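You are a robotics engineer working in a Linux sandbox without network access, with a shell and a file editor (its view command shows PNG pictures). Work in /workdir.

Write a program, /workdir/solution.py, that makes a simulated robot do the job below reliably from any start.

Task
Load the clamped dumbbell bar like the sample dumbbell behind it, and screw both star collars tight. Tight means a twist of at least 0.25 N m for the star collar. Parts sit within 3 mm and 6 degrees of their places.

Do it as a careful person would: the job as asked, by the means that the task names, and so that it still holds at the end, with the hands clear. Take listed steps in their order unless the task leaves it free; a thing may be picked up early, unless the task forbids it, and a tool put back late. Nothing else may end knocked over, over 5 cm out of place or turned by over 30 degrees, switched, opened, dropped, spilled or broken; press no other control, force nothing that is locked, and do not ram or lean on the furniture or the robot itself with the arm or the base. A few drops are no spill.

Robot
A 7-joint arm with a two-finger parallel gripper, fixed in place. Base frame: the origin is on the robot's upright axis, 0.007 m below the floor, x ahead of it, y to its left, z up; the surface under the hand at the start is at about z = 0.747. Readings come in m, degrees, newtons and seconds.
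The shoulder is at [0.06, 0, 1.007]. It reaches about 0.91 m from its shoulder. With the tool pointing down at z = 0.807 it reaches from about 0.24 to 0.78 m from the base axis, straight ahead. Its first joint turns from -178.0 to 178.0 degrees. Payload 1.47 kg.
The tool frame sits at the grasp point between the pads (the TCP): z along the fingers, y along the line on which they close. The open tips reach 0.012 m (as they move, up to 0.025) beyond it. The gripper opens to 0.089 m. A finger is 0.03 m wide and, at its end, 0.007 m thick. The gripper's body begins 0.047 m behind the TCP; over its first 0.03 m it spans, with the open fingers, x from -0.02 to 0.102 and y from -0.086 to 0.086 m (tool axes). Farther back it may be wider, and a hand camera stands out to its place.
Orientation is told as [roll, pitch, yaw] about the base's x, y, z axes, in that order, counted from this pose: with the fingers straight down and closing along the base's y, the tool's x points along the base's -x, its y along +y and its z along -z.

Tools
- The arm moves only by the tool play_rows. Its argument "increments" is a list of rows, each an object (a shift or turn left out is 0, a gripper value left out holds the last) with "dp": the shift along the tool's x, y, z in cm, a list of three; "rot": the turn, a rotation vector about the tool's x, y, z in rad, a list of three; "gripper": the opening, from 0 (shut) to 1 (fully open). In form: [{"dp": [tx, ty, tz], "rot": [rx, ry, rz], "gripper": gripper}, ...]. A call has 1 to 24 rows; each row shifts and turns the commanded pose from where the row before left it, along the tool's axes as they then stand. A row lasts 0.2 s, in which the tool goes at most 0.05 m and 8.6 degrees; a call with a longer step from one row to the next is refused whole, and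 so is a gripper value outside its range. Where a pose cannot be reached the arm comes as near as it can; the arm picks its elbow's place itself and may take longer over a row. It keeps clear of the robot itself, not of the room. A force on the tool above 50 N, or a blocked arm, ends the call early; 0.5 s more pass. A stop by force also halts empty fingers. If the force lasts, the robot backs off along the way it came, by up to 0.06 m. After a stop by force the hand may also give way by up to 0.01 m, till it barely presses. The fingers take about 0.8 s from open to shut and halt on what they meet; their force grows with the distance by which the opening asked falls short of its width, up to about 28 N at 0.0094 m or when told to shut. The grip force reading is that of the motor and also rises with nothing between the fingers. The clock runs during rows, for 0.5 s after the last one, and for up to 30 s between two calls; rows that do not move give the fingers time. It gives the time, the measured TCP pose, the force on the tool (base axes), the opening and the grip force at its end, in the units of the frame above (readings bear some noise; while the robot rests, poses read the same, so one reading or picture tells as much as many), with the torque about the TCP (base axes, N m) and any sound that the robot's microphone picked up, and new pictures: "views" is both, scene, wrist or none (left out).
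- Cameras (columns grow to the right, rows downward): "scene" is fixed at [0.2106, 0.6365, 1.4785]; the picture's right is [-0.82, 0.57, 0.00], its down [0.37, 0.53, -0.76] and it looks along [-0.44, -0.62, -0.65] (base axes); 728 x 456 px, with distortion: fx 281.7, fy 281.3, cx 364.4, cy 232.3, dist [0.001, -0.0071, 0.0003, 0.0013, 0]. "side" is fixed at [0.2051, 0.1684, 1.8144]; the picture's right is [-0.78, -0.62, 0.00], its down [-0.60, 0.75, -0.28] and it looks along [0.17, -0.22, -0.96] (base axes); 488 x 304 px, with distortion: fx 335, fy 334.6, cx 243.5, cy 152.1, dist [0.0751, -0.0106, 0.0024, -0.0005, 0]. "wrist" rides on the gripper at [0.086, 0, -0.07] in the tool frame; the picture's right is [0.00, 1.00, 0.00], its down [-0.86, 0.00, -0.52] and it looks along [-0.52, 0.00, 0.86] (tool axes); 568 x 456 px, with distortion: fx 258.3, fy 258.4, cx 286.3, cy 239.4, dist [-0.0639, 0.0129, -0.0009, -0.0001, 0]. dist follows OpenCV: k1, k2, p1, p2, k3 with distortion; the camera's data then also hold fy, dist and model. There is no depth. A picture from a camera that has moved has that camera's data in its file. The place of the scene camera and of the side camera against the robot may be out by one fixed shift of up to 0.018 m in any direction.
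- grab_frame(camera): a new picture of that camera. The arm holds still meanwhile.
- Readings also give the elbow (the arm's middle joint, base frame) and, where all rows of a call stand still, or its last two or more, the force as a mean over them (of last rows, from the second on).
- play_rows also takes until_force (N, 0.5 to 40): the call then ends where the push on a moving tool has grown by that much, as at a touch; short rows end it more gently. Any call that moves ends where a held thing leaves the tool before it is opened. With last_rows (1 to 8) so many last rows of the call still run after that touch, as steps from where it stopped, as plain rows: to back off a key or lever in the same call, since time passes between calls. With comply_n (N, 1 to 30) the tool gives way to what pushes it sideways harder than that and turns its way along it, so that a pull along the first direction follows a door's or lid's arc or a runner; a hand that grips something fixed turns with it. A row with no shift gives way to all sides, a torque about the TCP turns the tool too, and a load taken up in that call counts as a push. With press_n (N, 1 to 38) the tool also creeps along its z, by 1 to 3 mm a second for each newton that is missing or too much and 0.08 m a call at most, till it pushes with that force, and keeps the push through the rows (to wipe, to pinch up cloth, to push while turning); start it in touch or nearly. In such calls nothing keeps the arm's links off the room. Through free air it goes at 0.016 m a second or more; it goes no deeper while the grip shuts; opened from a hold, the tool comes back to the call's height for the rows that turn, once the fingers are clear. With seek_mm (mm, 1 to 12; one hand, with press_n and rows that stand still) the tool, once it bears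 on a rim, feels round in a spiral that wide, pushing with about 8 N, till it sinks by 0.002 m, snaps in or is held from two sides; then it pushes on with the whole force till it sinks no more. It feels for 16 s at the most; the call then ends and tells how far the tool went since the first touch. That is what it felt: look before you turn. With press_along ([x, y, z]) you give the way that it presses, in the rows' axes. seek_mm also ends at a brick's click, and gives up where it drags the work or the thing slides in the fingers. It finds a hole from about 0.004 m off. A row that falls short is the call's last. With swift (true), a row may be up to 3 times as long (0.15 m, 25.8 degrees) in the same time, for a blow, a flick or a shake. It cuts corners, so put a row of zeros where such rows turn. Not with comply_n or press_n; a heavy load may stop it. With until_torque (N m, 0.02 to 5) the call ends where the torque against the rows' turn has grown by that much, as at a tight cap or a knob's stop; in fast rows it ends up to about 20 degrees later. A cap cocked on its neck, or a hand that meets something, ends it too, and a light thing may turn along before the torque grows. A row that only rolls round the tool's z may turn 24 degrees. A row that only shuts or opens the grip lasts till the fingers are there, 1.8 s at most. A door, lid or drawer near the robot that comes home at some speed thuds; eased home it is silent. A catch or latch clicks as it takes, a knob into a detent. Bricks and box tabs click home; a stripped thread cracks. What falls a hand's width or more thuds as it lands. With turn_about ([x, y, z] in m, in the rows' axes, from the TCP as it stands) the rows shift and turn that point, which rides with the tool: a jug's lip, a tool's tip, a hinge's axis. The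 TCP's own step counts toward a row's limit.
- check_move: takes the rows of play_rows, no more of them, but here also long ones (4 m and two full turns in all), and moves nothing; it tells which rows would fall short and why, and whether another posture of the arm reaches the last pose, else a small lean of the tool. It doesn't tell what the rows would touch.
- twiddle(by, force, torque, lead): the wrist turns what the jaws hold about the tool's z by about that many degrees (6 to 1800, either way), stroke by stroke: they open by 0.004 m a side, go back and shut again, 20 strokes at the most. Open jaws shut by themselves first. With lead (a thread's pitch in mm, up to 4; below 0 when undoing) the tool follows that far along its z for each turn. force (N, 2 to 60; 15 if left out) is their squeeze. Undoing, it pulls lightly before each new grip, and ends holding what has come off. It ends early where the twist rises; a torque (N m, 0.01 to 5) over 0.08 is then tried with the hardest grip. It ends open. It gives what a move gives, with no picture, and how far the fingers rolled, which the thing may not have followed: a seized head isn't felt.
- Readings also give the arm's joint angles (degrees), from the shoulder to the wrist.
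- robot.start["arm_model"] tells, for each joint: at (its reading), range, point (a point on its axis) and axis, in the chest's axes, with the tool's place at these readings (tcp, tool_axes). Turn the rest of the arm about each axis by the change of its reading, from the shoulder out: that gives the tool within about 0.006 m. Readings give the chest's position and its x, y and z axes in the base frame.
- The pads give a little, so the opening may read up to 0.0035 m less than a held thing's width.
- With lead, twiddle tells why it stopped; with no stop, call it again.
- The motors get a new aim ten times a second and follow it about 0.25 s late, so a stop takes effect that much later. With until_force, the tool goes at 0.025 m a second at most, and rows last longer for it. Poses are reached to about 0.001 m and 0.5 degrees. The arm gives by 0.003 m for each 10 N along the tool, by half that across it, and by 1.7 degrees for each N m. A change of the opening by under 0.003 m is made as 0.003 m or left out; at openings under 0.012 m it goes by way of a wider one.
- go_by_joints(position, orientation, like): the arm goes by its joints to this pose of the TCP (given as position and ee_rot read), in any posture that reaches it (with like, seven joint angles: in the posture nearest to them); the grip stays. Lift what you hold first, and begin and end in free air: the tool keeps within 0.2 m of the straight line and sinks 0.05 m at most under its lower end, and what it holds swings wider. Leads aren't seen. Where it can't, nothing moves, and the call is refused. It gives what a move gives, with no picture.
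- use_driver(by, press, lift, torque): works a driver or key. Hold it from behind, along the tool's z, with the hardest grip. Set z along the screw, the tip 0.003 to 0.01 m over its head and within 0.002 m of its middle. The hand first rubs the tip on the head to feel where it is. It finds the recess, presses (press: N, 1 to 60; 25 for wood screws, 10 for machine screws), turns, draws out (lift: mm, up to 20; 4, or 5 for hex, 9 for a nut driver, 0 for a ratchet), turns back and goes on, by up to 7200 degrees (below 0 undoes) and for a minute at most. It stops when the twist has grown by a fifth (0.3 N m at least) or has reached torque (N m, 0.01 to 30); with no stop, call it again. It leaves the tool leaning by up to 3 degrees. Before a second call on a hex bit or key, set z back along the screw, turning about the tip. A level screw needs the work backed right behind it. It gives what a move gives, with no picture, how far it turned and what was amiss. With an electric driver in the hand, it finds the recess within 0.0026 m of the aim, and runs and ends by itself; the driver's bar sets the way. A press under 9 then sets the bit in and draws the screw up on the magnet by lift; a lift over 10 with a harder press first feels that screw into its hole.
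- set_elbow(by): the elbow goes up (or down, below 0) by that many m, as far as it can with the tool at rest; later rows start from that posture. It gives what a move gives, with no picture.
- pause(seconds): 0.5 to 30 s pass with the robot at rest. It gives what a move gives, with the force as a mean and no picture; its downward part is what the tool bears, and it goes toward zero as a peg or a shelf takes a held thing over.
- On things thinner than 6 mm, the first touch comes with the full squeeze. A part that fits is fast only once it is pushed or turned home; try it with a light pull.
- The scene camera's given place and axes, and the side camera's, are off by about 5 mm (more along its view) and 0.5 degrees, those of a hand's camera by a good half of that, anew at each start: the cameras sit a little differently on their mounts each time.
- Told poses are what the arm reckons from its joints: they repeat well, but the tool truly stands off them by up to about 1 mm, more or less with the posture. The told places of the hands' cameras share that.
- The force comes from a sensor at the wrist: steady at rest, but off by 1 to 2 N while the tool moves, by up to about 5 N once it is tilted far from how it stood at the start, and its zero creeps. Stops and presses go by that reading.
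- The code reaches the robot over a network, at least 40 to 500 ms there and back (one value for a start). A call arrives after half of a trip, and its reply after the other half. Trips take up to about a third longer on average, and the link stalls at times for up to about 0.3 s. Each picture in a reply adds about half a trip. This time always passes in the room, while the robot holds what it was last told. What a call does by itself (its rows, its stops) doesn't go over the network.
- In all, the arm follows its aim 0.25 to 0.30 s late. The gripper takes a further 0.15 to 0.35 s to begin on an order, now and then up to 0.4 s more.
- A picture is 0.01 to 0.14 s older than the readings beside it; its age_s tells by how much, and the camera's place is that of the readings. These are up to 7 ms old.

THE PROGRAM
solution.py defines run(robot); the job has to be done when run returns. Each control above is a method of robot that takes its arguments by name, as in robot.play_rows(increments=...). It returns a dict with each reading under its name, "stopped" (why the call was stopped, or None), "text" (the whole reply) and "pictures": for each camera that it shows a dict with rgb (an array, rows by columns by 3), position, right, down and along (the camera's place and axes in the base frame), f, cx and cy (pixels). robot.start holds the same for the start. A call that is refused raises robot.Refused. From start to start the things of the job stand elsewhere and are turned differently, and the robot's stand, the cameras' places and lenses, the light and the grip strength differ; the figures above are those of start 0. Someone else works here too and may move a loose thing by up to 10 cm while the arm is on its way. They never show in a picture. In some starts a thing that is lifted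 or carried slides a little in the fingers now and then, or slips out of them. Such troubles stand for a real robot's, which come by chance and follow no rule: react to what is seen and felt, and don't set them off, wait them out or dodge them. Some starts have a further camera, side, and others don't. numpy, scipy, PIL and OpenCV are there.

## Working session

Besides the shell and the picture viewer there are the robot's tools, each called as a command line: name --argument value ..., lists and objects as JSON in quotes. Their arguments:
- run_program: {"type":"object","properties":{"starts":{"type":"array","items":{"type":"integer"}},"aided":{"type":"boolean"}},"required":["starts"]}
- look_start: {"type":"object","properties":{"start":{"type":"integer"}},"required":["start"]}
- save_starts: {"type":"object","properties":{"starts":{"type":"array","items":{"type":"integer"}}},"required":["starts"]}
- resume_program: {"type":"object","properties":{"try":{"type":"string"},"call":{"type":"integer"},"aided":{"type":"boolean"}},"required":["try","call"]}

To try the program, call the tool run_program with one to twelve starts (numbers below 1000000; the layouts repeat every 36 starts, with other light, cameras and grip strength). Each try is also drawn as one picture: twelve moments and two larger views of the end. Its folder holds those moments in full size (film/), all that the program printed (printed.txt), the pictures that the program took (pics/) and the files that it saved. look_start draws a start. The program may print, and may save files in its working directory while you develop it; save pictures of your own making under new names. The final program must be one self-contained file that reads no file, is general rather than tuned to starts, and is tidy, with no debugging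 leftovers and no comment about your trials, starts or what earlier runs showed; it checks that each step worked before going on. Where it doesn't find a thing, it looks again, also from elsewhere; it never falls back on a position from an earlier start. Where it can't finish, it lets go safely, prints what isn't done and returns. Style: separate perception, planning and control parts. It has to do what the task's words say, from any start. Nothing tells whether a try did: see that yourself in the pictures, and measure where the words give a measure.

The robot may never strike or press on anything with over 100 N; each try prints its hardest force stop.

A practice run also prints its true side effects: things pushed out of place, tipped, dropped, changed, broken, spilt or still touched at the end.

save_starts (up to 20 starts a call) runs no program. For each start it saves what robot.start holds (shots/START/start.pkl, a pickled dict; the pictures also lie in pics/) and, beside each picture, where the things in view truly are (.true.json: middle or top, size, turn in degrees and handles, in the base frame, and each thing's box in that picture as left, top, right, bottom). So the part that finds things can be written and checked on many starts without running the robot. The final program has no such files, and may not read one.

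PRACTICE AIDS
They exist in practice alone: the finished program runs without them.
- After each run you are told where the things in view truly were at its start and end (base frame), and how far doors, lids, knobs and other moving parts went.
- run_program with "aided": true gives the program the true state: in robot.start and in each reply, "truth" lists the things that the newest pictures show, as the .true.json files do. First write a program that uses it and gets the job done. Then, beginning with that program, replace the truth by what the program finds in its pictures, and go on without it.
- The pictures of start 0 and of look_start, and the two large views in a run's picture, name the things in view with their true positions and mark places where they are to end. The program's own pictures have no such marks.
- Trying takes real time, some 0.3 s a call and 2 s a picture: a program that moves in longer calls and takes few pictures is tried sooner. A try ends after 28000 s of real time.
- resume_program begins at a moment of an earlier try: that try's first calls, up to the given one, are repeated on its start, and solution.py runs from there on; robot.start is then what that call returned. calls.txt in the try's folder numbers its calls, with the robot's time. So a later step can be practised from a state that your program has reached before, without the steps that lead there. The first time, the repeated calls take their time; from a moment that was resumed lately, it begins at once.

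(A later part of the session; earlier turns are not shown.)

```bash
cd /workdir && cat src/p_arm.py src/q_scout.py
```

```text
# ======================================================================================
# Control
# ======================================================================================

REST = [None] * 3


class Arm:
    """Moves the tool. Rows count from the commanded pose, which is tracked here as aim."""

    def __init__(self, robot, reach):
        self.robot, self.reach = robot, reach
        self.reading = robot.start
        self.aim = self.pose

    @property
    def pose(self):
        axes = Rotation.from_euler("xyz", self.reading["ee_rot"], degrees=True).as_matrix() @ TOOL_AT_ZERO
        return Pose(np.asarray(self.reading["position"], float), axes)

    @property
    def force(self):
        return np.asarray(self.reading.get("mean force", self.reading["wrist_force"]), float)

    @property
    def torque(self):
        return np.asarray(self.reading["torque"], float)

    @property
    def width(self):
        return self.reading["width"]

    def _row(self, step):
        if step is None:
            return {}
        if not isinstance(step, Pose):
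            return {"gripper": float(np.clip(step / FULL_OPENING, 0, 1))}
        before, self.aim = self.aim, step
        return {"dp": (100 * before.local(step.position)).tolist(),
                "rot": Rotation.from_matrix(before.axes.T @ step.axes).as_rotvec().tolist()}

    def play(self, steps, **limits):
        """Run steps: a pose, an opening or None for a rest. Tells whether a stop ended them."""
        for first in range(0, len(steps), 24):
            rows = [self._row(step) for step in steps[first:first + 24]]
            self.reading = self.robot.play_rows(increments=rows, **limits)
            fell_short = "out of reach" in self.reading["text"]
            if self.reading["stopped"] or fell_short:
                self.aim = self.pose
                if fell_short:
                    raise Trouble("a pose is out of reach")
                return True
        return False

    def recentre(self, share=0.5):
        """At rest in free air the measured pose shows where the commanded one has crept to."""
        twist = Rotation.from_matrix(self.aim.axes.T @ self.pose.axes).as_rotvec()
        self.aim = Pose(self.aim.position + share * (self.pose.position - self.aim.position),
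                        self.aim.axes @ Rotation.from_rotvec(share * twist).as_matrix())

    def jump(self, pose):
        """Go by the joints, into the posture that the plans count on."""
        angles = Rotation.from_matrix(pose.axes @ TOOL_AT_ZERO).as_euler("xyz", degrees=True)
        self.reading = self.robot.go_by_joints(position=pose.position.tolist(), orientation=angles.tolist(),
                                               like=self.reach.posture(pose.position))
        self.aim = self.pose
        self.play(REST)

    def go(self, steps):
        if self.play(steps + REST):
            raise Trouble("the arm was stopped on its way: " + self.reading["stopped"])

    def move(self, pose):
        """Go straight."""
        self.go(line(self.aim, pose))

    def feel(self, pose, force, step=0.005):
        """Go straight and slowly. Tells whether the tool met this force on the way."""
        return self.play(line(self.aim, pose, step), until_force=force)

    def travel(self, pose, opening=None):
        """Go through the free air over the things, and straighten the arm's swivel where it has wandered."""
        self.go([opening] + self.reach.arc(self.aim, pose))
        if abs(self.reading["joint angles"][2]) > 12:
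            with suppress(self.robot.Refused):
                self.jump(pose)
        self.recentre()


class Spanner:
    """Works the hand like a spanner on one collar. face is how far out the collar's inner face stands."""

    def __init__(self, arm, scene, side, stroke, face):
        self.arm, self.stroke, self.face = arm, stroke, face
        self.inward, self.bar_middle, self.seat = scene.inward(side), scene.on_bar(side, 0), scene.seat(side)
        self.free_torque = arm.torque

    @property
    def lean(self):
        return np.degrees(Rotation.from_matrix(self.arm.aim.axes @ self.stroke.axes.T).as_rotvec() @ self.inward)

    @property
    def twist(self):
        return (self.free_torque - self.arm.torque) @ self.inward

    def pose(self, lean):
        middle = self.bar_middle - (self.face + COLLAR.thickness / 2) * self.inward
        return self.stroke.grip.pose(middle, turn(self.inward, lean) @ self.stroke.axes)

    def swing(self, lean, opening=COLLAR_OPENING):
        """Set the opening and go round the bar's axis to this lean."""
        leans = np.linspace(self.lean, lean, int(abs(lean - self.lean) / 7.5) + 2)
        self.arm.go([opening, *map(self.pose, leans[1:])])
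        self.arm.recentre()
        self.free_torque = self.arm.torque

    def take_hold(self):
        self.swing(self.stroke.first)
        self.arm.play([0.0])
        if not self.stroke.grip.fits(self.arm.width):
            raise Trouble("the collar is not between the fingers")

    def screw(self, degrees, pace, rests=0, **limits):
        """Turn on along the thread, pace degrees a row. Tells whether a stop ended it."""
        lean, face, poses = self.lean, self.face, []
        for angle in np.linspace(0, degrees, int(np.ceil(degrees / pace)) + 1)[1:]:
            self.face = max(face - THREAD_PITCH * angle / 360, self.seat)
            poses.append(self.pose(lean + angle))
        return self.arm.play(poses + [None] * rests, **limits)

    def full_stroke(self):
        pace = 5 if self.face - self.seat > 0.002 else 1.25
        return self.screw(self.stroke.last - self.stroke.first, pace, until_torque=0.2)

    def nip_up(self):
        """Turn on in small steps. Tells whether the collar has come tight."""
        for _ in range(10):
            self.screw(0.5, 0.5, rests=2)
            print("    twist %.2f w=%.1f" % (self.twist, 1000 * self.arm.width))  #dbg
            if self.twist > TIGHT:
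                return True
        return False

    def holds_against_pull(self):
        relaxed = self.arm.aim
        self.arm.play([relaxed.moved(-0.004 * self.inward)] + REST)
        pull = self.arm.force @ self.inward
        print("  pull %.1f" % pull)  #dbg
        self.arm.play([relaxed, None])
        return pull > 2


class Scout:
    """Takes the wrist camera round and works out where the things stand."""
    SWEEP = (25, -25, 70, -70, 115, -115)
    # Distance, turn from the bearing, and tilt.
    CLAMP_VIEWS = ((0.28, 80, 35), (0.25, 80, 0), (0.24, 0, 15), (0.25, -80, 0), (0.28, -80, 35))
    WIDE_VIEWS = ((0.4, -70, 30), (0.42, 0, 30), (0.4, 70, 30))
    YAWS = np.arange(0, 180, 3)

    def __init__(self, robot, arm, reach):
        self.robot, self.arm, self.reach = robot, arm, reach
        self.calibration = Calibration()

    def view(self):
        return View(self.robot.grab_frame(camera="wrist")["pictures"]["wrist"], self.arm.width, self.calibration)

    def _view_of(self, target, distance, camera_yaw, tilt, lean_axis=None):
        self.arm.travel(self.reach.viewpoint(target, distance, camera_yaw, tilt, lean_axis), FULL_OPENING)
        return self.view()

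    def _views_round(self, target, stations):
        bearing = self.reach.bearing(target)
        return [self._view_of(target, distance, bearing + swing, tilt) for distance, swing, tilt in stations]

    def _view_across(self, place, point, distance, tilt):
        """A picture in which the thing's length runs from left to right."""
        target = place.world(point)
        yaw = place.yaw + 90 * np.sign(place.axes[:, 1] @ self.reach.outward(target))
        return self._view_of(target, distance, yaw, tilt, heading(yaw - 90))

    def _view_over(self, place, distance):
        return self._view_across(place, (0, 0, 0.02), distance, 15)

    def _overview(self, bearing):
        """A picture of the table toward this bearing, and the best match of the clamp in it."""
        axes = turn(heading(bearing - 90), 33) @ upright(bearing)
        self.arm.jump(Pose(self.reach.shoulder + 0.46 * heading(bearing), axes).at_height(ROUGH_TABLE_Z + 0.44))
        view = self.view()
        middle = self.arm.aim.moved(0.08 * heading(bearing)).at_height(ROUGH_TABLE_Z).position
        (score, place), = Search([view], middle, 0.3, 0.005).best(clamp_pattern, self.YAWS[::2])
        print("overview %d %.2f" % (bearing, score))  #dbg
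        return view, score, place

    def _find_clamp(self):
        for bearing in self.SWEEP:
            view, score, place = self._overview(bearing)
            if score > 0.3 and abs(self.reach.bearing(place.origin) - bearing) > 5:
                view, score, place = self._overview(self.reach.bearing(place.origin))
            if score < 0.33:
                continue
            self.calibration.table_colour = table_colour([view], place.origin)
            self.calibration.mount = np.zeros(6)
            view.sort_colours()
            views = [view, *self._views_round(place.origin + 0.06 * UP, self.CLAMP_VIEWS)]
            (_, place), = Search(views, place.origin, 0.03, 0.003).best(clamp_pattern, self.YAWS)
            clamp = Clamp(place)
            if fit(views, [clamp], calibrate=True)[0] > GOOD_FIT:
                return clamp, views
        raise Trouble("the clamp with the bar is not to be seen")

    def _read_holder(self, place):
        view, holder = self._view_over(place, 0.29), Holder(place)
        for _ in range(2):
            holder.parts = read_slots([view], holder.place)
            fit([view], [holder])
        holder.frames = list(holder.parts)
        print("holder", [p and p.name for p in holder.parts])  #dbg
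        return holder, view

    def _read_sample(self, place):
        """Both ends' loads; an end is looked at again till two readings agree."""
        sample, readings, views = Sample(place), {-1: [], 1: []}, []
        for distance, side in product((0.27, 0.24, 0.31), (-1, 1)):
            views.append(self._view_across(sample.place, (side * 0.095, 0, RED.radius), distance, CAMERA_PITCH))
            load = read_load(views[-1], sample.place, side)
            print("load", side, load and [p.name for p in load])  #dbg
            if load:
                readings[side].append(load)
                sample.loads[side] = max(readings[side], key=(readings[-1] + readings[1]).count) + [COLLAR]
                fit(views, [sample])
            if all((readings[-1] + readings[1]).count(load[:-1]) > 1 for load in sample.loads.values()):
                return sample, views
        raise Trouble("the sample's plates can't be made out")

    def survey(self):
        self.arm.play([FULL_OPENING])
        clamp, views = self._find_clamp()
        search = Search(views, clamp.place.origin, 0.4, 0.004)
        (_, place), = search.best(sample_pattern, self.YAWS)
        sample, sample_views = self._read_sample(place)
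        holders, holder_views = zip(*(self._read_holder(place) for _, place in search.best(holder_pattern, self.YAWS, 2)))
        scene = Scene(clamp, sample, list(holders))
        shares = fit([*views, *sample_views, *holder_views], scene.things, calibrate=True)
        print("survey", np.round(shares, 2))  #dbg
        if min(shares) < 0.75:
            raise Trouble("the holders and the sample can't be made out")
        return scene

    def find_again(self, scene, thing):
        """Search round a loose thing's last place, from one side after another."""
        last, views = thing.place, []
        for distance, swing in ((0.33, 0), (0.38, 50), (0.38, -50)):
            views.append(self._view_over(Place(last.origin, last.yaw + swing), distance))
            found = Search(views, last.origin, 0.13, 0.004).best(thing.pattern, last.yaw + np.arange(-60, 61, 3), 3, 0.02)
            for place in [last] + [place for _, place in found]:
                thing.place = place
                share, = fit(views, [thing], scene.besides(thing))
                print("  again", type(thing).__name__, "%.2f" % share, np.round(1000 * last.local(thing.place.origin), 1), round(thing.place.yaw - last.yaw, 1))  #dbg
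                if share > 0.75:
                    return
        thing.place = last
        raise Trouble("a thing is not to be found again")

    def visit(self, scene, thing):
        self.find_again(scene, thing)

    def survey_again(self, scene):
        for thing in scene.loose:
            self.find_again(scene, thing)

    def confirm(self, scene, thing):
        """Refine the thing's place from where the hand is."""
        before = thing.place  #dbg
        share, = fit([self.view()], [thing], scene.besides(thing))
        print("  confirm %.2f" % share, np.round(1000 * before.local(thing.place.origin), 1), round(thing.place.yaw - before.yaw, 1))  #dbg
        if share < GOOD_FIT:
            raise Trouble("a thing is no longer where it was")
```

```bash
cd /workdir && cat src/r_job.py src/y_run.py
```

```text
class Job:
    """The steps of the job. Each begins and ends with the empty hand over the things."""
    TRIES = 4

    def __init__(self, robot):
        self.reach = Reach(robot.start)
        self.arm = Arm(robot, self.reach)
        self.scout = Scout(robot, self.arm, self.reach)
        self.scene = self.planner = None
        self.taken = None

    def run(self):
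        self.scene = self.attempt("finding the things", self.scout.survey)
        self.planner = Planner(self.reach, self.scene)
        sides = self.planner.sides()
        for side in sides:
            for plate in self.scene.sample.loads[side][:-1]:
                self.attempt(f"putting on a {plate.name} plate", self.put_on_plate, side, plate)
                self.attempt(f"pushing a {plate.name} plate home", self.push_home, side)
            self.attempt("putting on a collar", self.put_on_collar, side)
        for side in reversed(sides):
            self.attempt("tightening a collar", self.tighten, side)

    def attempt(self, name, step, *arguments):
        for tries_left in reversed(range(self.TRIES)):
            print("== t=%.0f call %d" % (self.arm.reading["time_s"], self.arm.robot.calls), name, arguments[:1])  #dbg
            self.arm.robot.checkpoint(self)  #dbg
            try:
                return step(*arguments)
            except Trouble as trouble:
                print(f"Trouble in {name}: {trouble}.")
                self.withdraw()
                if tries_left and self.scene:
                    self.scout.survey_again(self.scene)
        raise Trouble(name)

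    def withdraw(self):
        """Get the hand clear, and put back what it holds."""
        if self.taken and self.arm.width > 0.003:
            holder, slot, pose, grip = self.taken
            holder.parts[slot] = grip.part
            self.arm.move(self.planner.hover(self.arm.aim, grip.part))
            self.arm.travel(self.planner.hover(pose, grip.part))
            self.arm.feel(pose, 5)
        self.taken = None
        if self.scene:
            self.let_go(self.arm.width + 0.006)

    def let_go(self, opening):
        self.arm.play([opening])
        self.taken = None
        self.arm.move(self.planner.hover(self.arm.aim))

    def come_over(self, pose, opening):
        self.arm.travel(self.planner.hover(pose), opening)

    def come_down(self, pose):
        if self.arm.feel(pose, 6):
            raise Trouble("the hand met something on its way down")

    def along_bar(self, side, point):
        return side * self.scene.clamp.place.local(point)[0]

    def roll_sample(self, sample, shift):
        pose = self.planner.on_sample(shift)
        self.come_over(pose, 0.0)
        self.come_down(pose)
        self.arm.feel(pose.moved(-3 * STAND_OFF * UP), 4, 0.001)
        self.arm.play([self.arm.aim.moved(-0.002 * UP), None])
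        print("  on sample", self.arm.force, self.arm.pose.position - pose.position)  #dbg
        self.arm.feel(self.arm.aim.moved(2 * shift), 20, 0.002)
        self.arm.play(REST)
        print("  rolled", self.arm.force, self.arm.pose.position - pose.position)  #dbg
        self.arm.play(line(self.arm.aim, self.arm.aim.moved(0.01 * UP), 0.002))
        self.let_go(0.0)

    def slide_holder(self, holder, shift):
        pose, opening = self.planner.frame_hold(holder)
        self.come_over(pose, opening)
        self.come_down(pose)
        self.arm.play([None, 0.0])
        for _ in range(2):
            lag = (pose.position + shift - self.arm.pose.position) * (1, 1, 0)
            if self.arm.feel(self.arm.aim.moved(lag), 28, 0.002):
                raise Trouble("a holder does not slide")
            print("  slid w=%.1f" % (1000 * self.arm.width), self.arm.force, self.arm.pose.position - pose.position)  #dbg
        self.arm.play([pose.moved(shift), None])
        self.let_go(opening)

    def make_room(self, grip, side):
        """Move what is in the part's way, as little as will do. Returns where to take the part from."""
        for _ in range(self.TRIES):
            source = self.planner.source(grip, side)
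            hindrance = self.planner.hindrance(grip, side, source)
            if not hindrance:
                return source
            thing, shift = hindrance
            print("  room", type(thing).__name__, shift)  #dbg
            self.scout.visit(self.scene, thing)
            (self.roll_sample if thing is self.scene.sample else self.slide_holder)(thing, shift)
            self.scout.find_again(self.scene, thing)
        raise Trouble("things stay in the way")

    def take(self, grip, side):
        holder, slot, _, pose = self.make_room(grip, side)
        self.come_over(pose, grip.opening)
        before = holder.place
        self.scout.confirm(self.scene, holder)
        pose = grip.pose(holder.middle(slot), turn(UP, holder.place.yaw - before.yaw) @ pose.axes)
        self.arm.move(self.planner.hover(pose))
        unloaded = self.arm.force
        self.come_down(pose)
        self.arm.play([None, 0.0])
        if not grip.fits(self.arm.width):
            raise Trouble(f"the fingers closed to {1000 * self.arm.width:.0f} mm")
        holder.parts[slot], self.taken = None, (holder, slot, pose, grip)
        self.arm.play(line(pose, pose.moved(-0.03 * pose.axes[:, 2]), 0.006))
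        self.arm.move(self.planner.hover(pose, grip.part))
        weight = (unloaded - self.arm.force)[2]
        print("  took w=%.1f weight %.1f" % (1000 * self.arm.width, weight))  #dbg
        if abs(weight - grip.part.weight) > 1.0:
            raise Trouble(f"the hand bears {weight:.1f} N")

    def on_bar(self, side, grip, axes, face):
        """The pose that holds the part on the bar's axis with its inner face this far out."""
        return grip.pose(self.scene.on_bar(side, face + grip.part.thickness / 2), axes)

    def bring_to_tip(self, side, grip, axes):
        pose = self.on_bar(side, grip, axes, BAR_TIP + STAND_OFF)
        self.arm.travel(self.planner.hover(pose, grip.part))
        self.come_down(pose)
        self.arm.play(REST)
        self.arm.recentre(1)

    def slip_on(self, side, grip, face, force):
        """Go onto the bar till the part's inner face is this far out or meets this force. Tells how far out it is."""
        axes = self.arm.aim.axes
        for grip.middle in grip.guesses():
            ready = self.on_bar(side, grip, axes, BAR_TIP + 0.004)
            self.arm.play([ready, None])
            self.arm.feel(self.on_bar(side, grip, axes, face), force, 0.003)
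            reached = self.along_bar(side, self.arm.pose.world(grip.middle)) - grip.part.thickness / 2
            print("  reached %.1f of %.1f" % (1000 * reached, 1000 * face), np.round(self.arm.force @ self.scene.clamp.place.axes, 1))  #dbg
            if reached < BAR_TIP - 0.005:
                return reached
            self.arm.play([ready, None])
        raise Trouble("the part does not go onto the bar")

    def put_on_plate(self, side, plate):
        grip = Grip(plate, np.array([0, 0, plate.reach]))
        self.take(grip, side)
        self.bring_to_tip(side, grip, self.planner.offer(grip, side))
        seen = held_middle(self.scout.view(), self.arm.pose, plate, grip.middle)
        print("  held", None if seen is None else np.round(1000 * (seen - grip.middle), 1))  #dbg
        if seen is not None and np.linalg.norm(seen - grip.middle) > 0.0015:
            grip.middle = seen
        self.slip_on(side, grip, self.scene.stack_face(side) + FINGER_ROOM, 10)
        self.let_go(plate.thickness + 0.006)
        self.scene.clamp.loads[side].append(plate)

    def touch_stack(self, side, start, force):
        """Push along the bar from this far out. Tells how far short of its place the outer face stands."""
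        pose = self.planner.straddle(side, start)
        self.come_over(pose, STRADDLE_OPENING)
        self.come_down(pose)
        inward = self.scene.inward(side)
        self.arm.play([None])
        self.arm.feel(pose.moved((start - self.scene.stack_face(side) + 0.012) * inward), force, 0.003)
        short = self.along_bar(side, self.arm.pose.position) - FINGER_HALF_WIDTH - self.scene.stack_face(side)
        print("  short %.1f" % (1000 * short), np.round(self.arm.force @ self.scene.clamp.place.axes, 1))  #dbg
        self.arm.play(line(self.arm.aim, self.arm.aim.moved(-STAND_OFF * inward)) + [None])
        self.arm.move(self.planner.hover(self.arm.aim))
        return short

    def push_home(self, side):
        short = self.touch_stack(side, self.scene.stack_face(side) + FINGER_ROOM + STAND_OFF + 0.002, 10)
        if abs(short) > 0.003:
            raise Trouble(f"the stack ends {1000 * short:.0f} mm off its place")

    def put_on_collar(self, side):
        stroke, inward = self.planner.stroke(side), self.scene.inward(side)
        self.take(stroke.grip, side)
        self.bring_to_tip(side, stroke.grip, turn(inward, stroke.rest) @ stroke.axes)
        spanner = Spanner(self.arm, self.scene, side, stroke, BAR_TIP + STAND_OFF)
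        spanner.swing(stroke.first, None)
        spanner.face = self.slip_on(side, stroke.grip, THREAD_START - 0.006, 5) - 0.001
        spanner.screw(stroke.last - stroke.first, 4, until_torque=0.3)
        if not spanner.holds_against_pull():
            spanner.face = BAR_TIP + STAND_OFF
            self.arm.move(spanner.pose(spanner.lean))
            spanner.swing(stroke.rest, None)
            raise Trouble("the thread has not caught")
        spanner.swing(stroke.rest)
        self.let_go(COLLAR_OPENING)
        self.scene.clamp.loads[side].append(COLLAR)

    def tighten(self, side):
        stroke = self.planner.stroke(side)
        short = self.touch_stack(side, THREAD_START + COLLAR.thickness + STAND_OFF, 5)
        spanner = Spanner(self.arm, self.scene, side, stroke, self.scene.seat(side) + short)
        self.come_over(spanner.pose(stroke.rest), COLLAR_OPENING)
        self.come_down(spanner.pose(stroke.rest))
        tight = False
        for _ in range(int((1.2 * short / THREAD_PITCH + 0.5) * 360 / (stroke.last - stroke.first))):
            spanner.take_hold()
            width = self.arm.width  #dbg
            tight = spanner.full_stroke() and spanner.nip_up()
            print("  stroke w=%.1f lean %.0f left %.1f twist %.2f" % (1000 * width, spanner.lean, 1000 * (spanner.face - spanner.seat), spanner.twist), np.round(self.arm.force @ self.scene.clamp.place.axes, 1), self.arm.reading["joint angles"][2])  #dbg
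            if tight:
                break
        spanner.swing(stroke.rest)
        self.let_go(COLLAR_OPENING)
        if not tight:
            raise Trouble("the collar is not tight yet")
        short = self.touch_stack(side, THREAD_START + COLLAR.thickness + STAND_OFF, 5)
        if abs(short) > 0.003:
            raise Trouble(f"the collar binds {1000 * short:.0f} mm off its place")


def run(robot):
    robot = Spy(robot)  #dbg
    try:
        Job(robot).run()
        print("Both ends are loaded like the sample and both collars are tight.")
    except Trouble as step:
        print(f"Not done: the job stopped at {step}.")
```

```bash
cd /workdir && cat src/m_plan.py src/n_plan.py
```

```text
# ======================================================================================
# Planning
# ======================================================================================

def upright(camera_yaw):
    """Tool axes with the fingers straight down and the camera's side toward this heading."""
    return np.column_stack([heading(camera_yaw), heading(camera_yaw - 90), -UP])


def wrap(degrees):
    return (degrees + 180) % 360 - 180


def first_or_best(options, rate):
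    """The first option that rates 1 or more, or else the one that rates best, with its rating."""
    rated = []
    for option in options:
        rated.append((rate(option), option))
        if rated[-1][0] >= 1:
            break
    return max(rated, key=lambda entry: np.floor(5 * entry[0]), default=(-1, None))


class Reach:
    """Tells which poses the arm takes at ease: elbow up and bent, wrist far from flipping over."""
    HOME = (0, 0, 0, 100, 0, 80, 0)
    MOVING = [0, 1, 3, 4, 5, 6]

    def __init__(self, start):
        model, chest = start["arm_model"], np.asarray(start["chest position"])
        self.zero = np.radians(model["at"])
        self.points = np.asarray(model["point"]) + chest
        self.axes = np.asarray(model["axis"])
        self.tool = Pose(np.asarray(model["tcp"]) + chest, np.asarray(model["tool_axes"]).T)
        self.shoulder = self.points[0]

    def bearing(self, point):
        return yaw_of(point - self.shoulder)

    def outward(self, point):
        return heading(self.bearing(point))

    def posture(self, point):
        return [self.bearing(point), *self.HOME[1:]]

    def _forward(self, angles):
        rotation, shift, axes, points = np.eye(3), np.zeros(3), [], []
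        steps = Rotation.from_rotvec(self.axes * (angles - self.zero)[:, None]).as_matrix()
        for axis, point, step in zip(self.axes, self.points, steps):
            axes.append(rotation @ axis)
            points.append(rotation @ point + shift)
            shift = shift + rotation @ (point - step @ point)
            rotation = rotation @ step
        tool = Pose(rotation @ self.tool.position + shift, rotation @ self.tool.axes)
        return tool, np.hstack([np.cross(axes, tool.position - np.array(points)), axes]).T

    def joints(self, pose):
        """Joint angles for the pose, or None where it is out of reach."""
        angles = np.radians(self.posture(pose.position))
        angles[6] = np.radians(wrap(self.bearing(pose.position) - yaw_of(pose.axes[:, 1]) - 90))
        for _ in range(30):
            tool, jacobian = self._forward(angles)
            error = np.r_[pose.position - tool.position, Rotation.from_matrix(pose.axes @ tool.axes.T).as_rotvec()]
            if np.abs(error).max() < 1e-3:
                return np.degrees(angles)
            jacobian = jacobian[:, self.MOVING]
            change = jacobian.T @ np.linalg.solve(jacobian @ jacobian.T + 1e-4 * np.eye(6), error)
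            angles[self.MOVING] += change * min(1, 0.3 / np.abs(change).max())
        return None

    def ease(self, *poses):
        """Degrees to spare at the tightest joint of the worst pose; below 0 is too tight."""
        spare = []
        for pose in poses:
            angles = self.joints(pose)
            if angles is None:
                return -90.0
            spare += [angles[3] - 38, 172 - angles[3], 80 - abs(angles[4]), angles[5] - 12, 165 - abs(angles[6])]
        return min(spare)

    def viewpoint(self, target, distance, camera_yaw, tilt, lean_axis=None):
        """A pose that shows the target above the fingers, leaning as far as the reach calls for."""
        axes = turn(heading(camera_yaw - 90), tilt) @ upright(camera_yaw)
        sight = turn((0, 1, 0), SIGHT_ABOVE_MIDDLE - CAMERA_PITCH) @ UP
        pose = Pose(target - axes @ (CAMERA_IN_TOOL + distance * sight), axes)
        lean_axis = heading(self.bearing(target) - 90) if lean_axis is None else lean_axis
        return first_or_best((pose.swung(target, lean_axis, lean) for lean in LOOK_LEANS),
                             lambda leaning: self.ease(leaning) / 10)[1]

    def arc(self, start, end):
        """Poses from start to end that go round the shoulder and don't wind the wrist past its stop."""
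        def polar(pose):
            bearing = self.bearing(pose.position)
            lean = Rotation.align_vectors([pose.axes[:, 2]], [-UP])[0]
            twist = wrap(yaw_of(lean.inv().apply(pose.axes[:, 0].copy())) - bearing)
            return np.r_[bearing, np.hypot(*(pose.position - self.shoulder)[:2]), pose.position[2], twist,
                         turn(UP, -bearing) @ lean.as_rotvec()]

        def pose_at(bearing, radius, height, twist, *lean):
            axes = turn(UP, bearing) @ Rotation.from_rotvec(lean).as_matrix() @ upright(twist)
            return Pose(self.shoulder + radius * heading(bearing), axes).at_height(height)

        ends = polar(start), polar(end)
        fine = [pose_at(*values) for values in np.linspace(*ends, 13)]
        count = int(np.ceil(12 * max(rows_between(a, b) for a, b in zip(fine, fine[1:])) + 1e-6))
        return [pose_at(*values) for values in np.linspace(*ends, count + 1)[1:]]


def rows_between(start, end, step=0.04, degrees=8.0):
    angle = np.degrees(Rotation.from_matrix(start.axes.T @ end.axes).magnitude())
    return max(np.linalg.norm(end.position - start.position) / step, angle / degrees)


def line(start, end, step=0.03):
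    """Poses on the straight way from start to end, one for each row."""
    count = int(np.ceil(rows_between(start, end, step) + 1e-6))
    twist = Rotation.from_matrix(start.axes.T @ end.axes).as_rotvec()
    return [Pose(start.position + share * (end.position - start.position),
                 start.axes @ Rotation.from_rotvec(share * twist).as_matrix())
            for share in np.arange(1, count + 1) / count]


@lru_cache(maxsize=None)
def hand_points(width):
    """Points on the hand's surface at this opening, in the tool's axes."""
    points = []
    for ranges in [*finger_blocks(width), PALM, HOUSING, CAMERA_BOX]:
        grids = [np.linspace(low, high, int(abs(high - low) / 0.011) + 2) for low, high in ranges]
        points += [box(*grids[:axis], ranges[axis], *grids[axis + 1:]) for axis in range(3)]
    return np.unique(np.vstack(points), axis=0)


class Obstacles:
    """Measures how far points keep from the table and from the things on it."""
    FAR = 0.02

    def __init__(self, things):
        self.table_z = things[0].place.origin[2]
        self.solids = []
        for thing in things:
            for solid in thing.solids() + thing.trim():
                corners = thing.place.world(solid.corners)
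                faces = np.unique(ConvexHull(corners).equations.round(6), axis=0)
                self.solids.append((corners.min(0) - self.FAR, corners.max(0) + self.FAR, faces))

    def gap(self, points):
        gap = min(self.FAR, points[:, 2].min() - self.table_z)
        points = points[points[:, 2] < self.table_z + CARRY_HEIGHT]
        for low, high, faces in self.solids:
            near = points[np.all((points > low) & (points < high), axis=1)]
            if len(near):
                gap = min(gap, (near @ faces[:, :3].T + faces[:, 3]).max(1).min())
        return gap


@dataclass
class Grip:
    """A part in the hand: plates by their faces, collars by their rim. middle is in the tool's axes."""
    part: Part
    middle: np.ndarray

    @property
    def by_rim(self):
        return self.part is COLLAR

    @property
    def opening(self):
        return COLLAR_OPENING if self.by_rim else self.part.thickness + 0.010

    def fits(self, width):
        return 0.046 < width < 0.059 if self.by_rim else abs(width - self.part.thickness) < 0.0035

    def guesses(self):
        """Where the part's middle may be, the likeliest first."""
        steps = product((0,) if self.by_rim else (0, -1, 1), (0, 1, -1, 2, 3))
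        return [self.middle + 0.003 * np.array([x, 0, z]) for x, z in sorted(steps, key=np.linalg.norm)]

    def pose(self, middle, axes):
        return Pose(middle - axes @ self.middle, axes)

    def points(self):
        """The hand and the nearer half of the part, which clears the way for the other half."""
        corners = part_solid(self.part, 0, 0).corners[:, [0, 1, 2] if self.by_rim else [1, 0, 2]]
        return np.vstack([hand_points(self.opening), self.middle + corners[corners[:, 2] < 0.001]])


def without(parts, slot):
    return [None if index == slot else part for index, part in enumerate(parts)]


def attitudes(axis, across, leans=WORK_LEANS):
    """Tool axes that come at a level axis from above, with the jaws closing across it or along it."""
    return [turn(axis, lean) @ upright(yaw_of(axis) + flip + (0 if across else 90))
            for lean in leans for flip in (0, 180)]


# The turning of a collar: the hand's axes when upright, the grip, the leans at the two ends of a stroke,
# and the lean at which the hand comes and goes.
Stroke = namedtuple("Stroke", "axes grip first last rest")
Source = namedtuple("Source", "holder slot rating pose")


class Planner:
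    """Chooses poses that the arm reaches at ease and that keep the hand clear of the things."""
    AMPLE_GAP = 0.008
    AMPLE_EASE = 8
    CRAMPED = 0.3

    def __init__(self, reach, scene):
        self.reach, self.scene = reach, scene

    def hover(self, pose, part=None):
        """The pose drawn back along the fingers till they, and the part in them, pass over everything."""
        depth = part.reach + part.radius if part else tip_reach(0)
        rise = self.scene.clamp.place.origin[2] + CARRY_HEIGHT + depth - pose.position[2]
        return pose.moved(max(rise, 0) * pose.axes[:, 2] / pose.axes[2, 2])

    def _way(self, pose, points, part):
        return np.vstack([step.world(points) for step in line(self.hover(pose, part), pose, 0.012)])

    def _rate(self, poses, points, things, part=None):
        """The first of the poses with a roomy way down to it, or else the roomiest; below 0 it is barred."""
        obstacles = Obstacles(things)

        def rate(pose):
            ease = self.reach.ease(pose, self.hover(pose, part)) / self.AMPLE_EASE
            return ease if ease < 0 else min(ease, obstacles.gap(self._way(pose, points, part)) / self.AMPLE_GAP)

        return first_or_best(poses, rate)

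    def _choose(self, what, *choice):
        rating, pose = self._rate(*choice)
        if rating < 0:
            raise Trouble(f"there is no room to {what}")
        return pose

    def _corridor(self, side, part):
        """Points round the room that a part needs on its way onto the bar."""
        distances = np.arange(BAR_TIP + STAND_OFF + part.thickness, self.scene.stack_face(side) - 0.002, -0.004)
        return self.scene.clamp.place.world(np.vstack(
            [ring(side * distance, radius, BAR_HEIGHT, np.arange(0, 360, 10))
             for distance in distances for radius in (part.radius, part.radius / 2)]))

    def _stock(self):
        return [(holder, slot) for holder in self.scene.holders for slot, part in enumerate(holder.parts) if part]

    def _distance(self, side, holder, slot):
        return np.linalg.norm(holder.middle(slot) - self.scene.on_bar(side, (BAR_SHOULDER + BAR_TIP) / 2))

    def sides(self):
        """The bar's ends, the roomier first: loading it takes away the parts that crowd the other."""
        return sorted((-1, 1), key=lambda side: -min(self._distance(side, *source) for source in self._stock()))

    def source(self, grip, side):
        """Where to take a part for this end from: by choice from near the other end."""
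        sources = []
        for holder, slot in sorted(self._stock(), key=lambda at: self._distance(-side, *at)):
            if holder.parts[slot] is grip.part and all(source.rating < self.CRAMPED for source in sources):
                poses = [grip.pose(holder.middle(slot), axes) for axes in attitudes(holder.place.along, grip.by_rim)]
                things = [*self.scene.besides(holder), replace(holder, parts=without(holder.parts, slot))]
                sources.append(Source(holder, slot, *self._rate(poses, grip.points(), things, grip.part)))
        if not sources:
            raise Trouble(f"no {grip.part.name} part is left in the holders")
        return max(sources, key=lambda source: source.rating)

    def offer(self, grip, side):
        """The tool's axes for bringing a plate to the bar's tip."""
        middle = self.scene.on_bar(side, BAR_TIP + STAND_OFF + grip.part.thickness / 2)
        poses = [grip.pose(middle, axes) for axes in attitudes(self.scene.inward(side), False)]
        return self._choose("put a plate on the bar", poses, grip.points(), self.scene.loose, grip.part).axes

    def straddle(self, side, face):
        """The pose with a finger on each side of the bar, just touching a face this far out."""
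        middle = self.scene.on_bar(side, face + FINGER_HALF_WIDTH)
        poses = [Pose(middle - 0.013 * axes[:, 2], axes) for axes in attitudes(self.scene.inward(side), True)]
        return self._choose("push along the bar", poses, hand_points(STRADDLE_OPENING), self.scene.loose)

    def stroke(self, side):
        """The widest swing round the bar that the arm and the things nearby leave for turning the collar."""
        obstacles, inward = Obstacles(self.scene.loose), self.scene.inward(side)
        ends = [self.scene.on_bar(side, face + COLLAR.thickness / 2)
                for face in (BAR_TIP + STAND_OFF, self.scene.seat(side))]
        strokes = []
        for camera_side in (1, -1):
            axes = upright(yaw_of(camera_side * inward))
            grip = Grip(COLLAR, np.array([camera_side * COLLAR_OFFSET, 0, COLLAR.reach]))

            def poses(lean):
                return [grip.pose(end, turn(inward, lean) @ axes) for end in ends]

            def is_free(lean):
                return (self.reach.ease(*poses(lean)) >= 0
                        and obstacles.gap(np.vstack([pose.world(grip.points()) for pose in poses(lean)])) > 0.004)

            def headroom(lean):
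                return self.reach.ease(*(self.hover(pose, COLLAR) for pose in poses(lean))) / self.AMPLE_EASE

            for free, leans in groupby(range(-48, 49, 2), is_free):
                leans = list(leans)
                if free and leans[-1] - leans[0] >= 10:
                    spare = max(leans[-1] - leans[0] - LOBE_ANGLE, 0) / 2
                    rest = first_or_best(sorted(leans, key=abs), headroom)[1]
                    strokes.append(Stroke(axes, grip, leans[0] + spare, leans[-1] - spare, rest))
        if not strokes:
            raise Trouble("there is no room to turn the collar")
        return max(strokes, key=lambda stroke: stroke.last - stroke.first)

    def _least_shift(self, thing, cures):
        others, outline = Obstacles(self.scene.besides(thing)), thing.place.world(thing.outline())
        spacing = min(others.gap(outline), 0.003)
        swings = (-90, 90) if thing is self.scene.sample else range(0, 360, 15)
        ways = sorted((heading(thing.place.yaw + swing) for swing in swings),
                      key=self.reach.outward(thing.place.origin).dot)
        for distance, way in product(np.arange(0.006, 0.1, 0.002), ways):
            if cures(distance * way) and others.gap(outline + distance * way) >= spacing:
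                return thing, distance * way
        raise Trouble("there is no room round the bar")

    def hindrance(self, grip, side, source):
        """A loose thing that has to give way before the part can go onto the bar, and its shift; or None."""
        corridor = self._corridor(side, grip.part)
        for thing in self.scene.loose:
            own, margin = Obstacles([thing]), 0.004 if thing is self.scene.sample else 0.008
            if own.gap(corridor) < 0.0025:
                return self._least_shift(thing, lambda shift: own.gap(corridor - shift) > margin)
        if source.rating >= self.CRAMPED:
            return None
        holder, others = source.holder, Obstacles(self.scene.besides(source.holder))
        poses = [grip.pose(holder.middle(source.slot), axes) for axes in attitudes(holder.place.along, grip.by_rim, [0])]
        ways = [self._way(pose, grip.points(), grip.part) for pose in poses]
        return self._least_shift(holder, lambda shift: any(
            others.gap(way + shift) > 0.006 and self.reach.ease(self.hover(pose.moved(shift), grip.part)) > 4
            for pose, way in zip(poses, ways)))

    def on_sample(self, shift):
        """The pose with the shut fingers' lowest edge on top of the sample's largest plate."""
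        place, poses = self.scene.sample.place, []
        for axes, side in product(attitudes(place.along, False, WORK_LEANS[5:]), (-1, 1)):
            top = place.world((side * (BAR_SHOULDER + 0.007), 0, 2 * RED.radius + STAND_OFF)) - shift / 2
            poses.append(Pose(top - axes @ (-np.sign(axes[2, 0]) * FINGER_HALF_WIDTH, 0, tip_reach(0)), axes))
        return self._choose("roll the sample", [pose for pose in poses if self.reach.ease(pose.moved(2 * shift)) > 4],
                            hand_points(0.0), self.scene.things)

    def frame_hold(self, holder):
        """The pose and opening with which to take a holder by a slot's frame near its middle."""
        for slot in np.argsort(np.abs(SLOTS)):
            if holder.frames[slot] in (COLLAR, YELLOW):
                length = frame_length(holder.frames[slot])
                tips, opening = holder.place.world((SLOTS[slot], 0, HOLDER_BOARD + 0.005)), length + 0.009
                poses = [Pose(tips - tip_reach(length) * axes[:, 2], axes).swung(tips, axes[:, 1], nod)
                         for nod in (0, 5, 10) for axes in attitudes(holder.place.along, True, (0,))]
                things = [*self.scene.besides(holder), replace(holder, frames=without(holder.frames, slot))]
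                with suppress(Trouble):
                    return self._choose("grip", poses, hand_points(opening), things), opening
        raise Trouble("there is no room to move a holder")
```

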